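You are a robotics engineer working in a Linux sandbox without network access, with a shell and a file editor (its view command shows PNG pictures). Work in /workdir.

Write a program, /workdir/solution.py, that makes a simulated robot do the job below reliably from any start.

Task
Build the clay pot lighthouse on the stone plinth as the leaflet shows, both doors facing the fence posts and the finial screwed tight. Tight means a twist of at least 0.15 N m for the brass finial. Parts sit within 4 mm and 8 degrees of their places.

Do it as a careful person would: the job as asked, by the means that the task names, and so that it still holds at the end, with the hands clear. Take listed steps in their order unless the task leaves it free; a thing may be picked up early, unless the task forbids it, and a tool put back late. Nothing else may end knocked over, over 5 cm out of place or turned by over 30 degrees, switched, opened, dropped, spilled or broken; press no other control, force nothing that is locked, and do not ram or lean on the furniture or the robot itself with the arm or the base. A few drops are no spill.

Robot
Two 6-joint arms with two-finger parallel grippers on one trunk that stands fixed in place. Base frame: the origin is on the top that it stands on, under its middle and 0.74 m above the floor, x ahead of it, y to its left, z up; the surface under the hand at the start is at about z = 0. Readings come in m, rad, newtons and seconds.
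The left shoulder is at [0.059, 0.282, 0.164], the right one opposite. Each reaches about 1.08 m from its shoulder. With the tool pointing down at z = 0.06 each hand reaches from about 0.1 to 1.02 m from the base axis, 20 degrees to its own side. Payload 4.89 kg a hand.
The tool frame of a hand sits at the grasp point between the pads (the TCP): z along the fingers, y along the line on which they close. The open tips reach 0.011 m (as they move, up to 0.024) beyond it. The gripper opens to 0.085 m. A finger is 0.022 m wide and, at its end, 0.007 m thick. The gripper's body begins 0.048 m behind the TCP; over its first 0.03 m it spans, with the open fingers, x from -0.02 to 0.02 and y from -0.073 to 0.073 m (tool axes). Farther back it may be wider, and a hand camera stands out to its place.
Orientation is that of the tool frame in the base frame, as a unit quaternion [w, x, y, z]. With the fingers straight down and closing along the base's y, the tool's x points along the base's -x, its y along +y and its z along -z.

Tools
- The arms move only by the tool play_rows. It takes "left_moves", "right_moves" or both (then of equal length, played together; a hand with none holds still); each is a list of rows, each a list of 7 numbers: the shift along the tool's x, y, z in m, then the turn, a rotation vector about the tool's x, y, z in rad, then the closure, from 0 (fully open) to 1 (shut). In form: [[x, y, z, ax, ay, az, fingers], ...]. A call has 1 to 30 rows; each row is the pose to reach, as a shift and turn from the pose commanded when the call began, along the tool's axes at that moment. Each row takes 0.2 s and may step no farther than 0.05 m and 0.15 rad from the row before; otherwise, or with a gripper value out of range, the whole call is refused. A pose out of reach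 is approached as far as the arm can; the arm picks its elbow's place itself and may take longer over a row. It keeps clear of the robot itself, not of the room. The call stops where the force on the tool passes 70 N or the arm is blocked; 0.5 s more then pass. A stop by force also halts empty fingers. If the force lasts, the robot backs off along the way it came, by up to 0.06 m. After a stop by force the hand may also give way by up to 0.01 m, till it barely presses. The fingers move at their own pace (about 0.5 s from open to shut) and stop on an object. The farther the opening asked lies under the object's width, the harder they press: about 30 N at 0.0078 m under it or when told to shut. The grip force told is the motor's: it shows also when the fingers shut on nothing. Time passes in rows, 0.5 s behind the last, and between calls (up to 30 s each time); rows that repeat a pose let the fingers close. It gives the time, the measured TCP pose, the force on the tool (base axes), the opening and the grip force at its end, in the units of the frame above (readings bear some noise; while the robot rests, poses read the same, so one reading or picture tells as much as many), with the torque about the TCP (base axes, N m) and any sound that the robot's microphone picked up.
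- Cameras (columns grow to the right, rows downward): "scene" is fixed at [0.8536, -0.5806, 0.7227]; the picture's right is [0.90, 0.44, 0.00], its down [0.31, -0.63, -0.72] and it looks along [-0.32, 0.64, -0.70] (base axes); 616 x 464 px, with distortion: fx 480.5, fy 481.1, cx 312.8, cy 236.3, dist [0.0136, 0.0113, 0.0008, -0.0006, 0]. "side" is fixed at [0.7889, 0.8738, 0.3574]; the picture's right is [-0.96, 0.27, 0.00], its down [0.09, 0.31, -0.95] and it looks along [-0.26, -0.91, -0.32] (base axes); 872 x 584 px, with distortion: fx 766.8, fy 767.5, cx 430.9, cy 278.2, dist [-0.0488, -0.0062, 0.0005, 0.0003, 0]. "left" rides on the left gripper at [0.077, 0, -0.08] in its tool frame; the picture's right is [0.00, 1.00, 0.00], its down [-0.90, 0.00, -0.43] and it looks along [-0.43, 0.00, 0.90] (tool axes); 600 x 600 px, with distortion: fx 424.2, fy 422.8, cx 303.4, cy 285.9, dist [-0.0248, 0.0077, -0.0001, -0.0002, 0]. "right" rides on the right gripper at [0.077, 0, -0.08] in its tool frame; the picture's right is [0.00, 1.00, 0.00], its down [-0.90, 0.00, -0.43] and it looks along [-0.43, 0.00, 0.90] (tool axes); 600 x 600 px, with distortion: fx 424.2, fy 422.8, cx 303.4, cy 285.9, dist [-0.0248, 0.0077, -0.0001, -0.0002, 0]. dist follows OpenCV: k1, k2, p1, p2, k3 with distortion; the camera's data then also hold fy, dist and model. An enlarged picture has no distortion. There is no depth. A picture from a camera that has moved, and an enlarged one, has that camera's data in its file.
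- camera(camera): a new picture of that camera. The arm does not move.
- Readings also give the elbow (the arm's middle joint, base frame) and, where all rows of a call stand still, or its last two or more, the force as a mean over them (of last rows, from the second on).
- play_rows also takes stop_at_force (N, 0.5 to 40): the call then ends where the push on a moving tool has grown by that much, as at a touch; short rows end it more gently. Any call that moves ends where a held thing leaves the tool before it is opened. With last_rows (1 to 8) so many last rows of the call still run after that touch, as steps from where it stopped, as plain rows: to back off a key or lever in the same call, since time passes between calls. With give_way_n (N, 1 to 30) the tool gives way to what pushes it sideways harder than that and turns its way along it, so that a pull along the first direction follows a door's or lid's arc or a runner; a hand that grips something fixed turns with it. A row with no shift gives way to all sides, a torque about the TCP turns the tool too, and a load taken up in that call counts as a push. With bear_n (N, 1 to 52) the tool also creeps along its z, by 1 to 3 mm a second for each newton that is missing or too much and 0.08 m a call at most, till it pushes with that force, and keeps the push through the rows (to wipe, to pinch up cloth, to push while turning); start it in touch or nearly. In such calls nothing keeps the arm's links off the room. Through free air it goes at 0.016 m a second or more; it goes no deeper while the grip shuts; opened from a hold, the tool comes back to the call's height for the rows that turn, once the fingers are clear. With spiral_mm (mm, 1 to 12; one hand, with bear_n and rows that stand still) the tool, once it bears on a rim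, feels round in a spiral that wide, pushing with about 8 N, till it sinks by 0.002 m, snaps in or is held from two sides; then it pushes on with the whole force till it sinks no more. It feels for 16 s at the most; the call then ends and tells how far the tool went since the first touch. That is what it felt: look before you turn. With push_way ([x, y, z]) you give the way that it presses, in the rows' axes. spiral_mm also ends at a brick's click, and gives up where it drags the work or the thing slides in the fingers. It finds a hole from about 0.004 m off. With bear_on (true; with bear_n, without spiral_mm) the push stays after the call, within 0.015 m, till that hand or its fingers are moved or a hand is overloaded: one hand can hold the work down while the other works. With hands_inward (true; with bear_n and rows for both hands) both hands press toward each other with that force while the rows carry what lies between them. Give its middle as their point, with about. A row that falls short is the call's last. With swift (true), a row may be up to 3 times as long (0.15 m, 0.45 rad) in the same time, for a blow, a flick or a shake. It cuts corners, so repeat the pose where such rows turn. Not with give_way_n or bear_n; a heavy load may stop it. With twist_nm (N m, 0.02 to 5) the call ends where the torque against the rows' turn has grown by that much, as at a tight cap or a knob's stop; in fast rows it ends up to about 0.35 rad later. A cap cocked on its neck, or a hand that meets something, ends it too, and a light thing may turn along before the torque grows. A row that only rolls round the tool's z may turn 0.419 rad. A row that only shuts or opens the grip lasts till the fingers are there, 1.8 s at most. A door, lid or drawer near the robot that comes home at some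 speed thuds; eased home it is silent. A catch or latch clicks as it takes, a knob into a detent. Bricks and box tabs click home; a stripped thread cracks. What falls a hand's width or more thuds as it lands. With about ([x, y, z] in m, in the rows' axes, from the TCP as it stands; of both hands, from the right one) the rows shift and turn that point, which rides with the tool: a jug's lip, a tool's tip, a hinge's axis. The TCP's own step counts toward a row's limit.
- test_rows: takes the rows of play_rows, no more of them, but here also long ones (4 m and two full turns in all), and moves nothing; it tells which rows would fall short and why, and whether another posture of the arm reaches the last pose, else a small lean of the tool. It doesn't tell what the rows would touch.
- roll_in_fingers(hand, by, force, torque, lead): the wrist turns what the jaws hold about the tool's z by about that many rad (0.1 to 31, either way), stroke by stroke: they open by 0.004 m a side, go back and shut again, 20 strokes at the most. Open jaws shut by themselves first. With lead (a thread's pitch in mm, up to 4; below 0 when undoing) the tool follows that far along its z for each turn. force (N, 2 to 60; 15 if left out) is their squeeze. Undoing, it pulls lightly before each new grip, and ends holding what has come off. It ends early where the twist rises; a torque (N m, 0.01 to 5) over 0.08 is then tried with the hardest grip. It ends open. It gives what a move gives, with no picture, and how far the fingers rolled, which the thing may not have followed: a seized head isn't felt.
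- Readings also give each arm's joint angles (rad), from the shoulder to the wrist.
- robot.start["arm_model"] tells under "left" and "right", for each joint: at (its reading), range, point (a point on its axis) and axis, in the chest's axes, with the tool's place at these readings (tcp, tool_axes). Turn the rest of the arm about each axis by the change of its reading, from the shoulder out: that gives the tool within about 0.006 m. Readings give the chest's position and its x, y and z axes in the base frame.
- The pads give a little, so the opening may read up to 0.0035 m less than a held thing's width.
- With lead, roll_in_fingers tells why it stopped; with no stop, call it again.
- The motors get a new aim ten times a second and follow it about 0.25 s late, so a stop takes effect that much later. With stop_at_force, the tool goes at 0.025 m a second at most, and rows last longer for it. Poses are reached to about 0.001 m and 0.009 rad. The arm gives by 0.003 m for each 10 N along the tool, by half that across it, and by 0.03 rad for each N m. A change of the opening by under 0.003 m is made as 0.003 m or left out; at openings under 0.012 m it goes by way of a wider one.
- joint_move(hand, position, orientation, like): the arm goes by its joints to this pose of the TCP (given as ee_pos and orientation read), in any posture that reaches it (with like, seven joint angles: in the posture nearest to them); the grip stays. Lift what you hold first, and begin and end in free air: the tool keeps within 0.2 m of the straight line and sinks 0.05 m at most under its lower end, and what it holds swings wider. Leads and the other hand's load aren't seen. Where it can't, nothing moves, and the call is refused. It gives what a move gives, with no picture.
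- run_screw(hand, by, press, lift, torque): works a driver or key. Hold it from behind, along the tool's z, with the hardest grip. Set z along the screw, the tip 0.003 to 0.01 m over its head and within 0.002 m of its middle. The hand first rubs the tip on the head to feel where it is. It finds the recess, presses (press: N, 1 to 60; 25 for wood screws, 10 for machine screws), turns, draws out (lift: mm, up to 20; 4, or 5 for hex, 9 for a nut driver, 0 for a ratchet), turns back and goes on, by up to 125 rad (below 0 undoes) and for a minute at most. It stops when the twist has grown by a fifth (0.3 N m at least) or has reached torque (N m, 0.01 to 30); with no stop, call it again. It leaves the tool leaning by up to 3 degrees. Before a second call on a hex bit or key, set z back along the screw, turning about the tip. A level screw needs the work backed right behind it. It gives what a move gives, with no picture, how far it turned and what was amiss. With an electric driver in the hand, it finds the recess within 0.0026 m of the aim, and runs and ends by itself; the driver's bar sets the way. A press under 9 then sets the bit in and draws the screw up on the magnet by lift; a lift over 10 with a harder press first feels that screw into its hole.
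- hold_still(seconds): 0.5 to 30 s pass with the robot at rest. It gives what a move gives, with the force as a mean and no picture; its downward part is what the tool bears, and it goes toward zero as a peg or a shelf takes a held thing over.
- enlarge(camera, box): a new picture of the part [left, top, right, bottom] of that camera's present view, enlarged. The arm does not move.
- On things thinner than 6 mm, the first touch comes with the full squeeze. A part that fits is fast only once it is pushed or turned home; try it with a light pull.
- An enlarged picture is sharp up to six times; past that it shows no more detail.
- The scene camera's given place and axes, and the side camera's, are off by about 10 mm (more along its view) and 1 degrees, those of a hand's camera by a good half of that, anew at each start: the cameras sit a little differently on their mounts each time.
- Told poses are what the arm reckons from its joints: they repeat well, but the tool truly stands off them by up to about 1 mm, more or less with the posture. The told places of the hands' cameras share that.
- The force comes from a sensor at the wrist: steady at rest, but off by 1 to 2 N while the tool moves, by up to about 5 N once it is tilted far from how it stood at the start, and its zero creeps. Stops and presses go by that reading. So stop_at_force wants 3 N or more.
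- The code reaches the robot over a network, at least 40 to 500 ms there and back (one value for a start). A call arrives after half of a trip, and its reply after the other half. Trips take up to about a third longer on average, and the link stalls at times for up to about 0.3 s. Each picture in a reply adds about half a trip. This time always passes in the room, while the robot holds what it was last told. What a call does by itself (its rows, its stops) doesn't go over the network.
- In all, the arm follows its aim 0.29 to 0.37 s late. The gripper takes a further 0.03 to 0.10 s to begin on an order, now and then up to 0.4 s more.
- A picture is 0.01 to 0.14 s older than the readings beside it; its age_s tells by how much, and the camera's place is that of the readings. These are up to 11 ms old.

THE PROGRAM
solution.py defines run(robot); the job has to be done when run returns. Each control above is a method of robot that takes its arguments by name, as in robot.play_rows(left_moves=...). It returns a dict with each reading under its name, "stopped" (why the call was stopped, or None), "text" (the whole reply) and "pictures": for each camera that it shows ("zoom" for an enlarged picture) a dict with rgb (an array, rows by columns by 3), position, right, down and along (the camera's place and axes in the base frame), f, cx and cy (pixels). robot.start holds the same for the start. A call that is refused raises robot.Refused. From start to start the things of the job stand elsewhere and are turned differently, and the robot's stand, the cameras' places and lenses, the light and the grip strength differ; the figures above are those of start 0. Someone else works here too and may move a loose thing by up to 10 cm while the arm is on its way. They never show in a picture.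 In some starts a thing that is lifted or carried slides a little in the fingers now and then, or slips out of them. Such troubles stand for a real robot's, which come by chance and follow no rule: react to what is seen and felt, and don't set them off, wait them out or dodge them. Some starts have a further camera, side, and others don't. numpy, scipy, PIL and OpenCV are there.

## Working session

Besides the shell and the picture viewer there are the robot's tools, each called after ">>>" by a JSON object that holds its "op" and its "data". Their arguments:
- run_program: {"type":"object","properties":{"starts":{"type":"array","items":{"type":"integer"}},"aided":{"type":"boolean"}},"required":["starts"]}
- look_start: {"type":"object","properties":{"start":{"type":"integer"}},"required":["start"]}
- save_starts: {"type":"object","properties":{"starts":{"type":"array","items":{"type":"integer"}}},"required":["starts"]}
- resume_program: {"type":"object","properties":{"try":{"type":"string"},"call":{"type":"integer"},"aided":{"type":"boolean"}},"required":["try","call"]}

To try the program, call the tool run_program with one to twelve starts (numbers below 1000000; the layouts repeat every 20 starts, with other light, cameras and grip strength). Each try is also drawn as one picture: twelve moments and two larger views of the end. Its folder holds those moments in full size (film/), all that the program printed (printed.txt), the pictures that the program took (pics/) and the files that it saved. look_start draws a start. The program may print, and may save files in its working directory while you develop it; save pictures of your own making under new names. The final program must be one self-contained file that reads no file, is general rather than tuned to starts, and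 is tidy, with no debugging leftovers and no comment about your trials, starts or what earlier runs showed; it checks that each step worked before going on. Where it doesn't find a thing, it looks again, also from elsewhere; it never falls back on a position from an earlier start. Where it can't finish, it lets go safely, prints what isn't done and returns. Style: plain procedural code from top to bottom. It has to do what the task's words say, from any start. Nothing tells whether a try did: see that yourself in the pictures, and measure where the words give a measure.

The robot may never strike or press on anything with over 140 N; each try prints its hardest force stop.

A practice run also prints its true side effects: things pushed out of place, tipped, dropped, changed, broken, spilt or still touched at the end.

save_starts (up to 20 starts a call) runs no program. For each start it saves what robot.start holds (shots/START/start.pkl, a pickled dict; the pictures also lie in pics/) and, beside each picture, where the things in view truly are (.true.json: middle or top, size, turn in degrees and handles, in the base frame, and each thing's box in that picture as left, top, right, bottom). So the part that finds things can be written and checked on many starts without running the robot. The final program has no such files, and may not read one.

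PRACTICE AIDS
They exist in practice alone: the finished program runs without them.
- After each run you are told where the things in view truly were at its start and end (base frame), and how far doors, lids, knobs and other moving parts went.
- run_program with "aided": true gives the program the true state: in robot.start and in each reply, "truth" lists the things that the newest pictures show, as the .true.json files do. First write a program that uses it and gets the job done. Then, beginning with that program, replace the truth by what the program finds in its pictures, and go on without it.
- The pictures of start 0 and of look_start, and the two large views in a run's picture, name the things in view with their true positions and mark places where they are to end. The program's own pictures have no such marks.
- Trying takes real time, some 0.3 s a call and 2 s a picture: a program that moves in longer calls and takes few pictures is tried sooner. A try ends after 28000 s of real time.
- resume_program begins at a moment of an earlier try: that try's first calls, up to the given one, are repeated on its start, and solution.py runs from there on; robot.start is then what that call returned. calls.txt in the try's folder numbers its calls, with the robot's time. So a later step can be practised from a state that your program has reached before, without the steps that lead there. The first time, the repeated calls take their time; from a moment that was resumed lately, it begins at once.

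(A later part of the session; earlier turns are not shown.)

```bash
cd /workdir && sed -n 1,600p dev/m.py
```

```text
def refit(views, part, reaches=(0.005, 0.003, 0.002, 0.0012)):
    stiffness = ties(0.002, 0.004, 0.0002) if part.get("flat") else ties(0.05, 0.004, 0.0015)
    return fit_part(views, part, stiffness, reaches, trust=0.7)


def settle(views, part):
    """Sets a part that stands on one of its ends flat on the wood or stone under it."""
    kind, middle = KINDS[part["kind"]], centre(part)
    angle, foot = np.pi * (lean(part) > np.pi / 2), middle[2] - kind["height"] / 2
    level = DECK if on_deck(middle) else BOARD_TOP * (foot > BOARD_TOP / 2)
    if abs(lean(part) - angle) < min(0.003 / kind["radius"], 0.25) and abs(level - foot) < 0.005:
        flat = resting(part["kind"], np.r_[middle[:2], level], angle, yaw_of(part["R"]))
        return refit(views, dict(part, **flat, flat=True))
    axis = part["R"][:, 2]
    across = unit(np.cross(axis, UP))
    return dict(part, R=np.c_[np.cross(across, axis), across, axis], flat=False)


def stands(part):
    return lean(part) < 0.01


# ---------------------------------------------------------------- the arms

HANDS = ("right", "left")
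SHOULDER = np.array([0.06, -0.42, 0.164])
UPPER_ARM, FOREARM, WRIST_ASIDE, WRIST_LINK, HAND_LENGTH = 0.425, 0.392, 0.134, 0.1, 0.242
JOINT_LOW, JOINT_HIGH = np.array([[-0.8, -1.2, 0.3, -1.0, 0.3, -2.98], [2.2, 1.6, 2.75, 4.6, 2.84, 2.98]])
HAND_BALLS = np.vstack([[(0, y, z, 0.024) for y in (-0.02, 0, 0.02) for z in (-0.072, -0.095)],
                        chain((0, 0, -0.125, 0.042), (0, 0, -0.19, 0.044), 4),
                        [(-0.04, 0, -0.082, 0.02), (-0.04, 0, -0.105, 0.02), (0.05, 0, -0.11, 0.02)],
                        [(0.08, y, -0.093, 0.03) for y in (-0.006, 0.006)]])
UPPER_BALLS = 20
ROLLS = np.arange(24) * np.pi / 12
PATIENCE = 6


def mirror(hand):
    return np.array([1, 1 if hand == "right" else -1, 1])


def other_hand(hand):
    return HANDS[hand == "right"]


def dot(a, b):
    return (a * b).sum(-1)


def hand_axes(roll, tilt):
    """Fingers down, tilted so that the camera is on the upper side, and rolled about the vertical."""
    return turn(np.multiply.outer(roll, UP)) @ turn([0, np.pi + tilt, 0])


def joints_for(hand, p, R):
    """The six joint angles for poses of the TCP; NaN where the arm can't take the pose."""
    x, z = R[..., 0] * mirror(hand), R[..., 2] * mirror(hand)
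    wrist = p * mirror(hand) - HAND_LENGTH * z - SHOULDER
    with np.errstate(invalid="ignore"):
        swing = np.arctan2(wrist[..., 1], wrist[..., 0]) - np.arcsin(
            WRIST_ASIDE / np.hypot(wrist[..., 0], wrist[..., 1]))
        out = np.stack([np.cos(swing), np.sin(swing), 0 * swing], -1)
        side = np.cross(UP, out)
        link = unit(np.cross(z, side))
        far, high = dot(wrist - WRIST_LINK * link, out), (wrist - WRIST_LINK * link)[..., 2]
        bend = np.arccos((far ** 2 + high ** 2 - UPPER_ARM ** 2 - FOREARM ** 2) / (2 * UPPER_ARM * FOREARM))
        lift = np.arctan2(far, high) - np.arctan2(FOREARM * np.sin(bend), UPPER_ARM + FOREARM * np.cos(bend))
        return np.stack([swing, lift, bend, lift + bend + np.arctan2(link[..., 2], dot(link, out)),
                         np.arccos(dot(z, side)), np.arctan2(dot(np.cross(x, link), z), -dot(link, x))], -1)


def arm_shape(hand, q):
    """The TCP, the tool's axes and the balls that fill the arm (shoulder first), for joint angles."""
    swing, lift, bend, nod, wave, roll = np.moveaxis(q[..., None], -2, 0)
    out = np.cos(swing) * [1, 0, 0] + np.sin(swing) * [0, 1, 0]
    side = np.cross(UP, out)
    upper, fore, link = (np.sin(a) * out + np.cos(a) * UP for a in (lift, lift + bend, lift + bend + np.pi / 2 - nod))
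    elbow = SHOULDER + UPPER_ARM * upper
    first = elbow + FOREARM * fore + WRIST_ASIDE * side
    second = first + WRIST_LINK * link
    z = np.cos(wave) * side + np.sin(wave) * np.cross(side, link)
    x = np.sin(roll) * np.cross(link, z) - np.cos(roll) * link
    root = SHOULDER + 0.138 * side
    limbs = [(root - 0.07 * side, root + 0.02 * side, 0.06, 3), (root + 0.045 * upper, root, 0.084, 1),
             (root + 0.1 * upper, root + 0.4 * upper, 0.045, UPPER_BALLS - 4),
             (elbow + 0.14 * side, elbow + 0.02 * side, 0.06, 3),
             (elbow, elbow + FOREARM * fore, 0.048, 9), (first - 0.15 * side, first, 0.048, 4),
             (first - 0.015 * link, second, 0.048, 3), (second - 0.015 * z, second + 0.03 * z, 0.046, 2)]
    middles = np.concatenate([np.linspace(a, b, count, axis=-2) for a, b, _, count in limbs], -2) * mirror(hand)
    radii = np.concatenate([np.full(count, radius) for _, _, radius, count in limbs])
    p, x, z = (v * mirror(hand) for v in (second + HAND_LENGTH * z, x, z))
    return p, np.stack([x, np.cross(z, x), z], -1), (middles, radii)


# ---------------------------------------------------------------- what is in the way


@functools.cache
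def surface(kind, step=0.003):
    profile = KINDS[kind]["profile"]
    points = []
    for a, b in zip(profile, profile[1:]):
        for r, z in np.linspace(a, b, 1 + int(np.linalg.norm(b - a) / step), endpoint=False):
            angle = np.linspace(0, 2 * np.pi, 2 + int(2 * np.pi * r / step), endpoint=False)
            points.append(np.c_[r * np.cos(angle), r * np.sin(angle), z + 0 * angle])
    return np.vstack(points)


def leaflet_points():
    sheet = grid(-LEAFLET_LENGTH, 0.004, -LEAFLET_HALF, LEAFLET_HALF + 0.004, 0.008, 0.004).reshape(-1, 3)
    sheet = np.vstack([sheet[:, ::-1] * [1, 1, -1] @ SHEET.T, sheet[sheet[:, 0] > -0.2]])
    return STATE["leaflet"]["p"] + sheet @ STATE["leaflet"]["R"].T


def rag_points(wanted):
    """The rag as a dome, but for its hem round a wanted part that lies on it."""
    rag = STATE["rag"]
    spread = ((rag - rag.mean(0)) ** 2).sum(1)
    top = 0.11 * np.sqrt(np.clip(1 - spread / (2 * spread.mean()), 0.03, 1))
    points = np.vstack([np.c_[rag[:, :2], share * top] for share in (0.25, 0.5, 0.75, 1)])
    if wanted and rag_gap(centre(wanted)) < KINDS[wanted["kind"]]["radius"] + 0.004:
        away = points - centre(wanted)
        points = points[np.hypot(away[:, 0], away[:, 1]) > 0.05 + np.maximum(away[:, 2], 0)]
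    return points


def obstacles(wanted=None):
    """All that stands on the bench but a wanted part, as a tree of points."""
    things, points = [part for part in STATE["loose"] + STATE["built"] if part is not wanted], [-UP]
    if STATE["plinth"]:
        things += pegs(STATE["plinth"]["right"])
        points += [leaflet_points()] + ([rag_points(wanted)] if len(STATE["rag"]) else [])
    points += [part["p"] + surface(part["kind"]) @ part["R"].T for part in things]
    return cKDTree(np.vstack(points), balanced_tree=False, compact_nodes=False)


def slab_gap(points):
    """Distance to the bench, the boards and the plinth."""
    gap = points[..., 2]
    for slab in STATE["boards"] + [dict(plinth, half=PLINTH_HALF, top=DECK) for plinth in STATE["plinth"].values()]:
        out = np.maximum(abs((points - slab["p"]) @ slab["R"])[..., :2] - slab["half"], 0)
        gap = np.minimum(gap, np.sqrt(dot(out, out) + np.maximum(points[..., 2] - slab["top"], 0) ** 2))
    return gap


def leaflet_gaps(hand):
    """How near the upper arm comes to the leaflet on leaning forward, by its swing and lift.

    A light brush from behind only shifts the stand a little, but the arm must not bear down on it."""
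    swings, lifts = (np.arange(low - 0.1, high + 0.12, 0.02) for low, high in zip(JOINT_LOW[:2], JOINT_HIGH))
    q = np.pad(np.dstack(np.meshgrid(swings, lifts, indexing="ij")), ((0, 0), (0, 0), (0, 4)))
    middles, radii = arm_shape(hand, q)[2]
    local = (middles[..., :UPPER_BALLS, :] - STATE["leaflet"]["p"]) @ STATE["leaflet"]["R"] @ SHEET
    beyond = local - np.clip(local, [-0.002, -LEAFLET_HALF, 0], [0, LEAFLET_HALF, LEAFLET_LENGTH])
    gaps = (np.linalg.norm(beyond, axis=-1) - radii[:UPPER_BALLS]).min(-1)
    gaps += 8 * np.minimum(gaps, 0) * ramp(lifts, 0.6, 0.1)
    return RegularGridInterpolator((swings, lifts), np.minimum.accumulate(gaps, axis=1))


def bulk(p, R, arm):
    """A few big balls round an arm and its hand."""
    hand = carried(p, R, np.array([[0, 0, -0.04, 0.08], [0.03, 0, -0.11, 0.085], [0, 0, -0.18, 0.05]]))
    return np.concatenate([arm[0][..., ::2, :], hand[0]], -2), np.r_[arm[1][::2] + 0.01, hand[1]]


def ball_gap(one, other):
    between = np.linalg.norm(one[0][..., :, None, :] - other[0][..., None, :, :], axis=-1)
    return (between - one[1][:, None] - other[1]).min((-1, -2))


def leeway(hand, q, width, scene, load=None):
    """The room left for the fingers, the hand, the arm and the joints, each as a multiple of what
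    is barely comfortable. It is below 0 where a posture can't be had."""
    room = np.full(q.shape[:-1] + (5,), -1e3)
    spare = np.nan_to_num(np.minimum(q - JOINT_LOW, JOINT_HIGH - q).min(-1), nan=-1)
    fits = spare > -0.07
    p, R, arm = arm_shape(hand, q[fits])
    tips = finger_balls(width)
    if load:
        points = load["p"] + surface(load["kind"], 0.009) @ load["R"].T
        tips = np.vstack([tips, np.c_[points, np.full(len(points), 0.002)]])
    groups = [carried(p, R, tips), carried(p, R, HAND_BALLS), (arm[0][:, UPPER_BALLS:], arm[1][UPPER_BALLS:])]
    gaps = [(np.minimum(scene.query(middles, distance_upper_bound=far)[0], far) - radii).min(-1)
            for (middles, radii), far in zip(groups, (0.05, 0.09, 0.14))]
    floors = [(slab_gap(middles) - radii).min(-1) for middles, radii in groups]
    other = other_hand(hand)
    idle = ball_gap(bulk(p, R, arm), bulk(*arm_shape(other, STATE["idle"][other])))
    own = ball_gap((groups[1][0], groups[1][1] + 0.01), (arm[0][:, :32], arm[1][:32]))
    leaflet = STATE["leaflet gaps"][hand](q[fits][:, :2]) if STATE["plinth"] else np.ones(len(p))
    room[fits] = np.stack([np.minimum((gaps[0] - 0.001) / 0.004, floors[0] / 0.0003),
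                           np.minimum((gaps[1] - 0.003) / 0.008, (floors[1] - 0.001) / 0.003),
                           (np.min([gaps[2], floors[2], own, idle - 0.01], 0) - 0.008) / 0.02,
                           (spare[fits] + 0.01) / 0.08,
                           1 / np.interp(leaflet, [-0.026, -0.025, 0, 0.004, 0.012], [-1, 45, 5, 1, 0.01])], -1)
    return room


def crossing(hand, p):
    """A cost for reaching over to the other hand's side."""
    return 10 * np.maximum(p[..., 1] * mirror(hand)[1] - 0.12, 0)


def crowding(room):
    return np.where((room > 0).all(-1), (1 / np.maximum(room, 1e-3)).sum(-1), np.inf)


# ---------------------------------------------------------------- moving


class Trouble(Exception):
    """Something didn't go as planned."""


def call(name, **arguments):
    robot = STATE["robot"]
    try:
        reply = getattr(robot, name)(**arguments)
    except robot.Refused as refusal:
        raise Trouble(f"{name} was refused: {refusal}") from None
    if "left_ee_pos" in reply:
        STATE["reply"] = reply
    if "hand" in arguments:
        STATE["aim"][arguments["hand"]] = pose(arguments["hand"])
    trace(name, arguments, reply)  # DEV
    return reply


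def reading(hand, name):
    return np.array(STATE["reply"][f"{hand}_{name}"], float)


def pose(hand):
    return reading(hand, "ee_pos"), Rotation.from_quat(np.roll(reading(hand, "orientation"), -1)).as_matrix()


def joints(hand):
    return np.delete(reading(hand, "joint angles"), 2)


def check_hold(hand, stopped):
    if "left the tool" in str(stopped):
        call("hold_still", seconds=1)
    held = STATE["held"]
    if held and reading(hand, "width") < held["width"] / 2:
        STATE.update(held=None, last=pose(hand)[0])
        raise Trouble(f"the {held['kind']} slipped out of the fingers")


def play(hand, places, axes, touching=False, **options):
    """Takes the TCP through these poses; gives False where a touch or a block stopped it.

    Rows count from the commanded pose, which is kept as "aim". In free air the aim is drawn
    toward the measured pose, which takes out the arm's steady error."""
    closure = float(np.clip(1 - STATE["opening"][hand] / OPEN, 0, 1))
    for first in range(0, len(places), 20):
        (p0, R0), poses = STATE["aim"][hand], list(zip(places, axes))[first:first + 20]
        rows = [[*map(float, (p - p0) @ R0), *map(float, rotvec(R0.T @ R)), closure] for p, R in poses]
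        stopped = call("play_rows", **{f"{hand}_moves": rows}, **options)["stopped"]
        (p, R), (p1, R1) = poses[-1], pose(hand)
        short = np.linalg.norm(p1 - p) > 0.01
        share = 1 if stopped or short else 0 if touching else 0.5
        STATE["aim"][hand] = p + share * (p1 - p), turn(share * rotvec(R1 @ R.T)) @ R
        check_hold(hand, stopped)
        if stopped:
            return False
        if short:
            raise Trouble("the arm fell short")
    return True


def slide(hand, p, R, step=0.02, **options):
    """A straight move; gives False where a touch stopped it."""
    p0, R0 = STATE["aim"][hand]
    spin = rotvec(R @ R0.T)
    count = int(max(np.linalg.norm(p - p0) / step, np.linalg.norm(spin) / 0.1)) + 1
    share = np.arange(1, count + 1)[:, None] / count
    return play(hand, p0 + share * (p - p0), turn(share * spin) @ R0, **options)


def rise(hand, height, step=0.015, **options):
    p, R = STATE["aim"][hand]
    return slide(hand, p + height * UP, R, step, **options)


def set_fingers(hand, opening):
    STATE["opening"][hand] = opening
    rise(hand, 0, touching=True)


def find_route(hand, start, end, scene):
    """The best way between two poses: up to some level, across by the joints, and down."""
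    best, width = (np.inf, None), max(STATE["opening"][hand], float(reading(hand, "width")))
    middle = STATE["plinth"]["right"]["p"] if STATE["plinth"] else np.zeros(3)
    for level in (0, 0.13, 0.19, 0.25, 0.31, 0.37, 0.43):
        up, down = (joints_for(hand, np.linspace(p, np.r_[p[:2], max(p[2], level)], 2 + int(
            max(level - p[2], 0) / 0.012)), R[None]) for p, R in (start, end))
        if np.isnan(up).any() or np.isnan(down).any():
            continue
        legs = [up, np.linspace(up[-1], down[-1], 2 + int(abs(down[-1] - up[-1]).max() / 0.03)), down[::-1]]
        q = np.vstack(legs)
        room = leeway(hand, q, width, scene, STATE["held"])
        room -= np.minimum(room[0] - 0.3, 0)
        across = arm_shape(hand, legs[1])[0] - middle
        beside_rod = (np.hypot(across[:, 0], across[:, 1]) < 0.18) & (across[:, 2] < 0.25) & (not STATE["built"])
        cost = 0.012 * len(q) + 0.1 * beside_rod.sum() + crowding(room.min(0) / 2) + crowding(room / 2).mean()
        if cost < best[0] and abs(np.diff(q, axis=0)).max() < 0.3:
            best = (cost, legs)
    return best[1]


def park_pose(hand):
    """High up and out of the other hand's way, with the plinth in the camera's view."""
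    return np.array([0.27, -0.29, 0.56]) * mirror(hand), hand_axes(mirror(hand)[1], 0)


def go(hand, p, R):
    """Moves through free air to a pose, round all that is known to stand there."""
    use(hand)
    scene = obstacles()
    legs = find_route(hand, pose(hand), (p, R), scene)
    stops = [(np.array(place) * mirror(hand), hand_axes(roll * mirror(hand)[1], 0))
             for roll in (0.0, 2.0, -1.5) for place in ((0.52, -0.25, 0.4), (0.56, 0.0, 0.36), (0.58, 0.2, 0.2))]
    while legs is None:
        if not stops:
            raise Trouble("there is no free way")
        stop = stops.pop(0)
        halves = find_route(hand, pose(hand), stop, scene), find_route(hand, stop, (p, R), scene)
        legs = None if None in halves else halves[0] + halves[1]
    rows = []
    for q in legs:
        places, axes, _ = arm_shape(hand, q)
        effort = np.max([np.linalg.norm(np.diff(places, axis=0), axis=1) / 0.038,
                         np.linalg.norm(rotvec(axes[1:] @ np.swapaxes(axes[:-1], 1, 2)), axis=1) / 0.12,
                         abs(np.diff(q, axis=0)).max(1) / 0.2], 0)
        if effort.sum() > 1e-3:
            count = int(effort.sum()) + 1
            marks = np.r_[np.arange(1, count), count - 0.3, count] / count * effort.sum()
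            rows.append(np.stack([np.interp(marks, np.r_[0, effort.cumsum()], angles) for angles in q.T], 1))
    q = np.vstack([legs[0][:1]] + rows)
    if not play(hand, *arm_shape(hand, q[1:])[:2]):
        STATE["failed"] += [STATE["trying"]] * PATIENCE
        slide(hand, *arm_shape(hand, q[max(abs(q - joints(hand)).sum(1).argmin() - 2, 0)])[:2])
        raise Trouble("the arm was stopped on its way")


def park(hand):
    if np.linalg.norm(pose(hand)[0] - park_pose(hand)[0]) > 0.005:
        go(hand, *park_pose(hand))
    STATE["idle"][hand] = joints_for(hand, *pose(hand))


def use(hand):
    """Parks the other hand before this one goes to work."""
    if STATE["busy"] not in (None, hand):
        park(STATE["busy"])
    STATE["busy"] = hand


def unfold(hand):
    """Brings an arm that begins with its shoulder turned back into the usual posture."""
    if abs(joints(hand) - joints_for(hand, *pose(hand))).max() < 0.3:
        return
    home = joints_for(hand, np.array([0.35, -0.29, 0.49]) * mirror(hand), hand_axes(0.0, 0))
    for q in np.linspace(joints(hand), home, 9)[1:]:
        p, R, _ = arm_shape(hand, q)
        try:
            call("joint_move", hand=hand, position=p.tolist(), like=np.insert(q, 2, 0).tolist(),
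                 orientation=np.roll(Rotation.from_matrix(R).as_quat(), 1).tolist())
        except Trouble:
            continue


# ---------------------------------------------------------------- looking

SURVEY = [(0.35, 0.27, 0.52, 33), (0.39, 0.33, 0.47, 12), (0.49, 0.3, 0.47, 0), (0.54, 0.16, 0.45, 0),
          (0.44, 0.2, 0.5, 18), (0.48, 0.07, 0.49, 20)]
SURVEY_SHIFTS = [(0, 0, 0), (-0.04, 0.04, -0.04), (0, -0.04, -0.07)]
BENCH = (0.14, 0.78, -0.6, 0.72)
DOORS, REVERSIBLE = ("white pot", "cottage pot"), ("spacer", "bead")


def held_part():
    p, R = pose(STATE["busy"])
    return dict(kind=STATE["held"]["kind"], p=p + R @ STATE["held"]["p"], R=R @ STATE["held"]["R"])


def snap(hand):
    other = other_hand(hand)
    p, R, arm = arm_shape(other, joints(other))
    gripper = carried(p, R, np.vstack([finger_balls(float(reading(other, "width"))), HAND_BALLS]))
    picture = call("camera", camera=hand)["pictures"][hand]
    view = make_view(picture, hand, pose(hand)[0], float(reading(hand, "width")),
                     np.vstack([np.c_[arm], np.c_[gripper]]), STATE["built"] + ([held_part()] if STATE["held"] else []))
    keep(view)  # DEV
    return view


def overview(hand, shift):
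    """Pictures of this hand's half of the bench from above."""
    views = []
    STATE["opening"][hand] = OPEN
    for x, y, z, tilt in SURVEY:
        R = hand_axes(0.0, np.radians(tilt))
        go(hand, np.array([x, -y, z]) * mirror(hand) + [0, 0.04, 0] + shift - R @ CAMERA_PLACE, R)
        views.append(snap(hand))
    return views


def measure_plinth(hand, views):
    """Looks down on the plinth from three sides, and learns its place and the camera's mount.

    Also notes how it looks from the hand's parking place."""
    _, middle, yaw = max((spot_plinth(view) for view in views[-2:]), key=lambda sighting: sighting[0])
    above = np.r_[(middle + turn_z(yaw) @ ROD)[:2], 0.33]
    close = []
    for roll in np.radians([-90, 150, 30]) * mirror(hand)[1]:
        go(hand, above, hand_axes(roll, 0))
        close.append(snap(hand))
    plinth = calibrate(views[2:] + close)
    park(hand)
    if plinth["score"] > 0.5:
        watched = STATE["watched"][hand] = fit_stand([snap(hand)], plinth, (5, 3, 2, 2))
        log("plinth", hand, plinth["p"] * 1000, np.degrees(yaw_of(plinth["R"])), plinth["score"], STATE["mount"][hand] * 1000, "parked", (watched["p"] - plinth["p"]) * 1000, watched["score"])  # DEV
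        plinth["score"] = min(plinth["score"], watched["score"] + 0.1) * (plinth_shift(plinth, watched) < 0.008)
    return plinth


def plinth_shift(old, new):
    """How far the plinth's corners go between two poses, at the most."""
    return np.linalg.norm(new["p"] - old["p"]) + np.hypot(*PLINTH_HALF) * abs(yaw_of(new["R"] @ old["R"].T))


def move_plinth(old, new):
    spin, middle = new["R"] @ old["R"].T, old["p"]
    for thing in [*STATE["built"], *STATE["plinth"].values(), *STATE["watched"].values()]:
        thing.update(p=new["p"] + spin @ (thing["p"] - middle), R=spin @ thing["R"])


def track_plinth(view):
    """Follows the plinth, which may creep under a push, where a close view shows enough of it."""
    old = STATE["plinth"][view["hand"]]
    new = fit_stand([view], old, (6, 4, 3, 2, 2))
    log("track", (new["p"] - old["p"]) * 1000, "%.2f %.2f" % (np.degrees(yaw_of(new["R"] @ old["R"].T)), new["score"]))  # DEV
    if new["score"] > 0.85:
        move_plinth(old, new)


def plinth_has_moved():
    """Looks at the plinth with the parked hand's camera, and takes note if it stands elsewhere now."""
    view = snap(other_hand(STATE["busy"]))
    old = STATE["watched"][view["hand"]]
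    new = fit_stand([view], old, (4, 3, 2))
    log("watch", (new["p"] - old["p"]) * 1000, "%.2f %.2f" % (np.degrees(yaw_of(new["R"] @ old["R"].T)), new["score"]))  # DEV
    if new["score"] < 0.8:
        _, middle, yaw = spot_plinth(view, yaw_of(old["R"]) + np.radians(np.arange(-60, 61, 4)))
        far = fit_stand([dict(view, screens=[])], dict(p=middle * [1, 1, 0], R=turn_z(yaw)), (7, 5, 3, 2, 2))
        log("WATCH", (far["p"] - old["p"]) * 1000, "%.2f %.2f" % (np.degrees(yaw_of(far["R"] @ old["R"].T)), far["score"]))  # DEV
        new = best_scored([new, far])
    if new["score"] < 0.6 or plinth_shift(old, new) < 0.005:
        return False
    print("The plinth has been moved.")
    move_plinth(old, new)
    return True


def look_at(point, toward, distance=0.22):
    """A picture of a point, from as near the given direction as there is room for."""
    R = np.vstack([hand_axes(ROLLS, np.radians(tilt)) for tilt in (-20, 0, 20)])
    along = R @ CAMERA_AXES[:, 2]
    scene, choices = obstacles(), []
    for hand in HANDS:
        for far in (distance, distance + 0.07, distance + 0.14):
            p = point - far * along - R @ CAMERA_PLACE
            q = joints_for(hand, p, R)
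            cost = (crowding(leeway(hand, q, OPEN, scene) / 3) + 20 * (1 + along @ unit(toward)) + 12 * far
                    + 0.3 * abs(np.nan_to_num(q - joints(hand))).max(1) + (hand != STATE["busy"]) + crossing(hand, p))
            choices += [(cost[k], hand, p[k], R[k]) for k in np.argsort(cost)[:2] if cost[k] < np.inf]
    for _, hand, p, R in sorted(choices, key=lambda choice: choice[0])[:5]:
        STATE["opening"][hand] = OPEN
        try:
            go(hand, p, R)
        except Trouble:
            continue
        return snap(hand)
    raise Trouble("there is no room to look")


def learn_door(pot, views):
    """Turns the pot's own x to its door; looks round the pot where the door doesn't show."""
    for _ in range(5):
        bearing, seen = find_door(views, pot) if views else (0, False)
        if seen:
            pot.update(R=pot["R"] @ turn_z(bearing), door=True)
            return
        views = views + [look_at(centre(pot), pot["R"] @ turn_z(bearing)[:, 0] + UP)]
    forget(pot)
    raise Trouble(f"the door of the {pot['kind']} doesn't show")


def forget(part):
    STATE.update(loose=[other for other in STATE["loose"] if other is not part], last=part["p"])


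def confirm(part, views):
    """Measures a part anew; where it isn't there any more, it is struck from the loose ones."""
    seen = refit(views[-1:], part)
    if seen["score"] > 0.45 and len(views) > 1:
        seen = refit(views, seen)
    log("confirm", part["kind"], (centre(seen) - centre(part)) * 1000, "lean %.1f score %.2f" % (np.degrees(lean(seen)), seen["score"]))  # DEV
    if seen["score"] < 0.5 or np.linalg.norm(centre(seen) - centre(part)) > 0.008:
        forget(part)
        raise Trouble(f"the {part['kind']} isn't where it was")
    part.update(seen)


def flipped(part):
    return posed(part["kind"], centre(part), part["R"] * [1, -1, -1])


def likeness(views, part):
    """How well a pose agrees with the views, when it may shift a little in each of them."""
    shifted = [dict(part, p=part["p"] + shift * part["R"][:, 2]) for shift in np.linspace(-0.003, 0.003, 5)]
    return np.mean([max(refit([view], guess, (0.002, 0.0012, 0.0008, 0.0008))["score"] for guess in shifted)
                    for view in views])


def examine(part):
    """Looks closely at a part from two sides, and makes sure how it lies and which of its ends is which."""
    aside, views = unit(np.cross(part["R"][:, 2] + [0.1, 0, 0], UP)), []
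    for slant in (1, 0.4) if part["kind"] in DISCS else (0.4, 0.15):
        views += [look_at(centre(part), UP + side * slant * aside, distance=0.19) for side in (-1, 1)]
        seen = refit(views, dict(part, flat=False))
        other = best_scored(refit(views, best_fit(views, part["kind"], centre(part), fallen)) for fallen in (0, 1))
        log("examine", part["kind"], *("%s lean %.0f score %.2f;" % (centre(x) * 1000, np.degrees(lean(x)), x["score"]) for x in (seen, other)))  # DEV
        part.update(other if other["score"] > seen["score"] + 0.03 else seen, flat=False)
        confirm(part, views)
        lead = likeness(views, part) - likeness(views, flipped(part)) if LYING < lean(part) < 2 else 1
        log("ends %.2f" % lead)  # DEV
        if lead < 0:
            part.update(refit(views, flipped(part)))
        if abs(lead) > 0.1 or part["kind"] in REVERSIBLE:
            break
    part.update(settle(views, part), sure=True, door=False)


def missing_kinds():
    kinds = list(ORDER)
    for part in STATE["loose"] + STATE["built"]:
        kinds.remove(part["kind"])
    return kinds


def take_stock(views, area=BENCH, undisturbed=False):
    """Adds the missing parts that these views show to the loose ones."""
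    known = STATE["loose"] + STATE["built"] + pegs(STATE["plinth"]["right"])
    for part in find_parts(views, missing_kinds(), known, area):
        part = settle(views, part)
        part.update(door=False, sure=undisturbed and stands(part))
        if part["kind"] in DOORS and part["sure"]:
            bearing, seen = find_door(views, part)
            part.update(R=part["R"] @ turn_z(bearing), door=seen)
        STATE["loose"].append(part)
        log("found", part["kind"], centre(part) * 1000, "lean %.1f score %.2f" % (np.degrees(lean(part)), part["score"]), part["flat"], part.get("door"))  # DEV


def search_bench():
    """Looks over the whole bench again, from new places, while parts are missing."""
    for shift in SURVEY_SHIFTS[1:]:
        if missing_kinds():
            take_stock([view for hand in (STATE["busy"], other_hand(STATE["busy"])) for view in overview(hand, shift)])


def search_near(point):
    """Looks for the missing parts round a point, then everywhere."""
    point = np.r_[point[:2], 0.02]
    views = [look_at(point, turn_z(angle) @ [1, 0, 3], distance=0.34) for angle in np.radians([60, 180, 300])]
    take_stock(views, (point[0] - 0.18, point[0] + 0.18, point[1] - 0.18, point[1] + 0.18))
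    search_bench()


def survey():
    """Finds the plinth, the furniture and the parts."""
    for hand in HANDS:
        unfold(hand)
    STATE["idle"] = {hand: joints_for(hand, *pose(hand)) for hand in HANDS}
    park("left")
    wide, plinths = {}, {hand: dict(score=0.0) for hand in HANDS}
    for shift, least, hand in ((*round_, hand) for round_ in zip(SURVEY_SHIFTS, (0.85, 0.8, 0.55)) for hand in HANDS):
        wide[hand] = overview(hand, shift)
        STATE["wood"][hand] = wood_colour(wide[hand])
        plinths[hand] = measure_plinth(hand, wide[hand])
        if all(plinth["score"] > least for plinth in plinths.values()) and plinth_shift(*plinths.values()) < 0.008:
            break
    else:
        raise Trouble("the plinth wasn't found")
    views = wide["right"] + wide["left"]
    for view in views:
        mask_robot(view)
```

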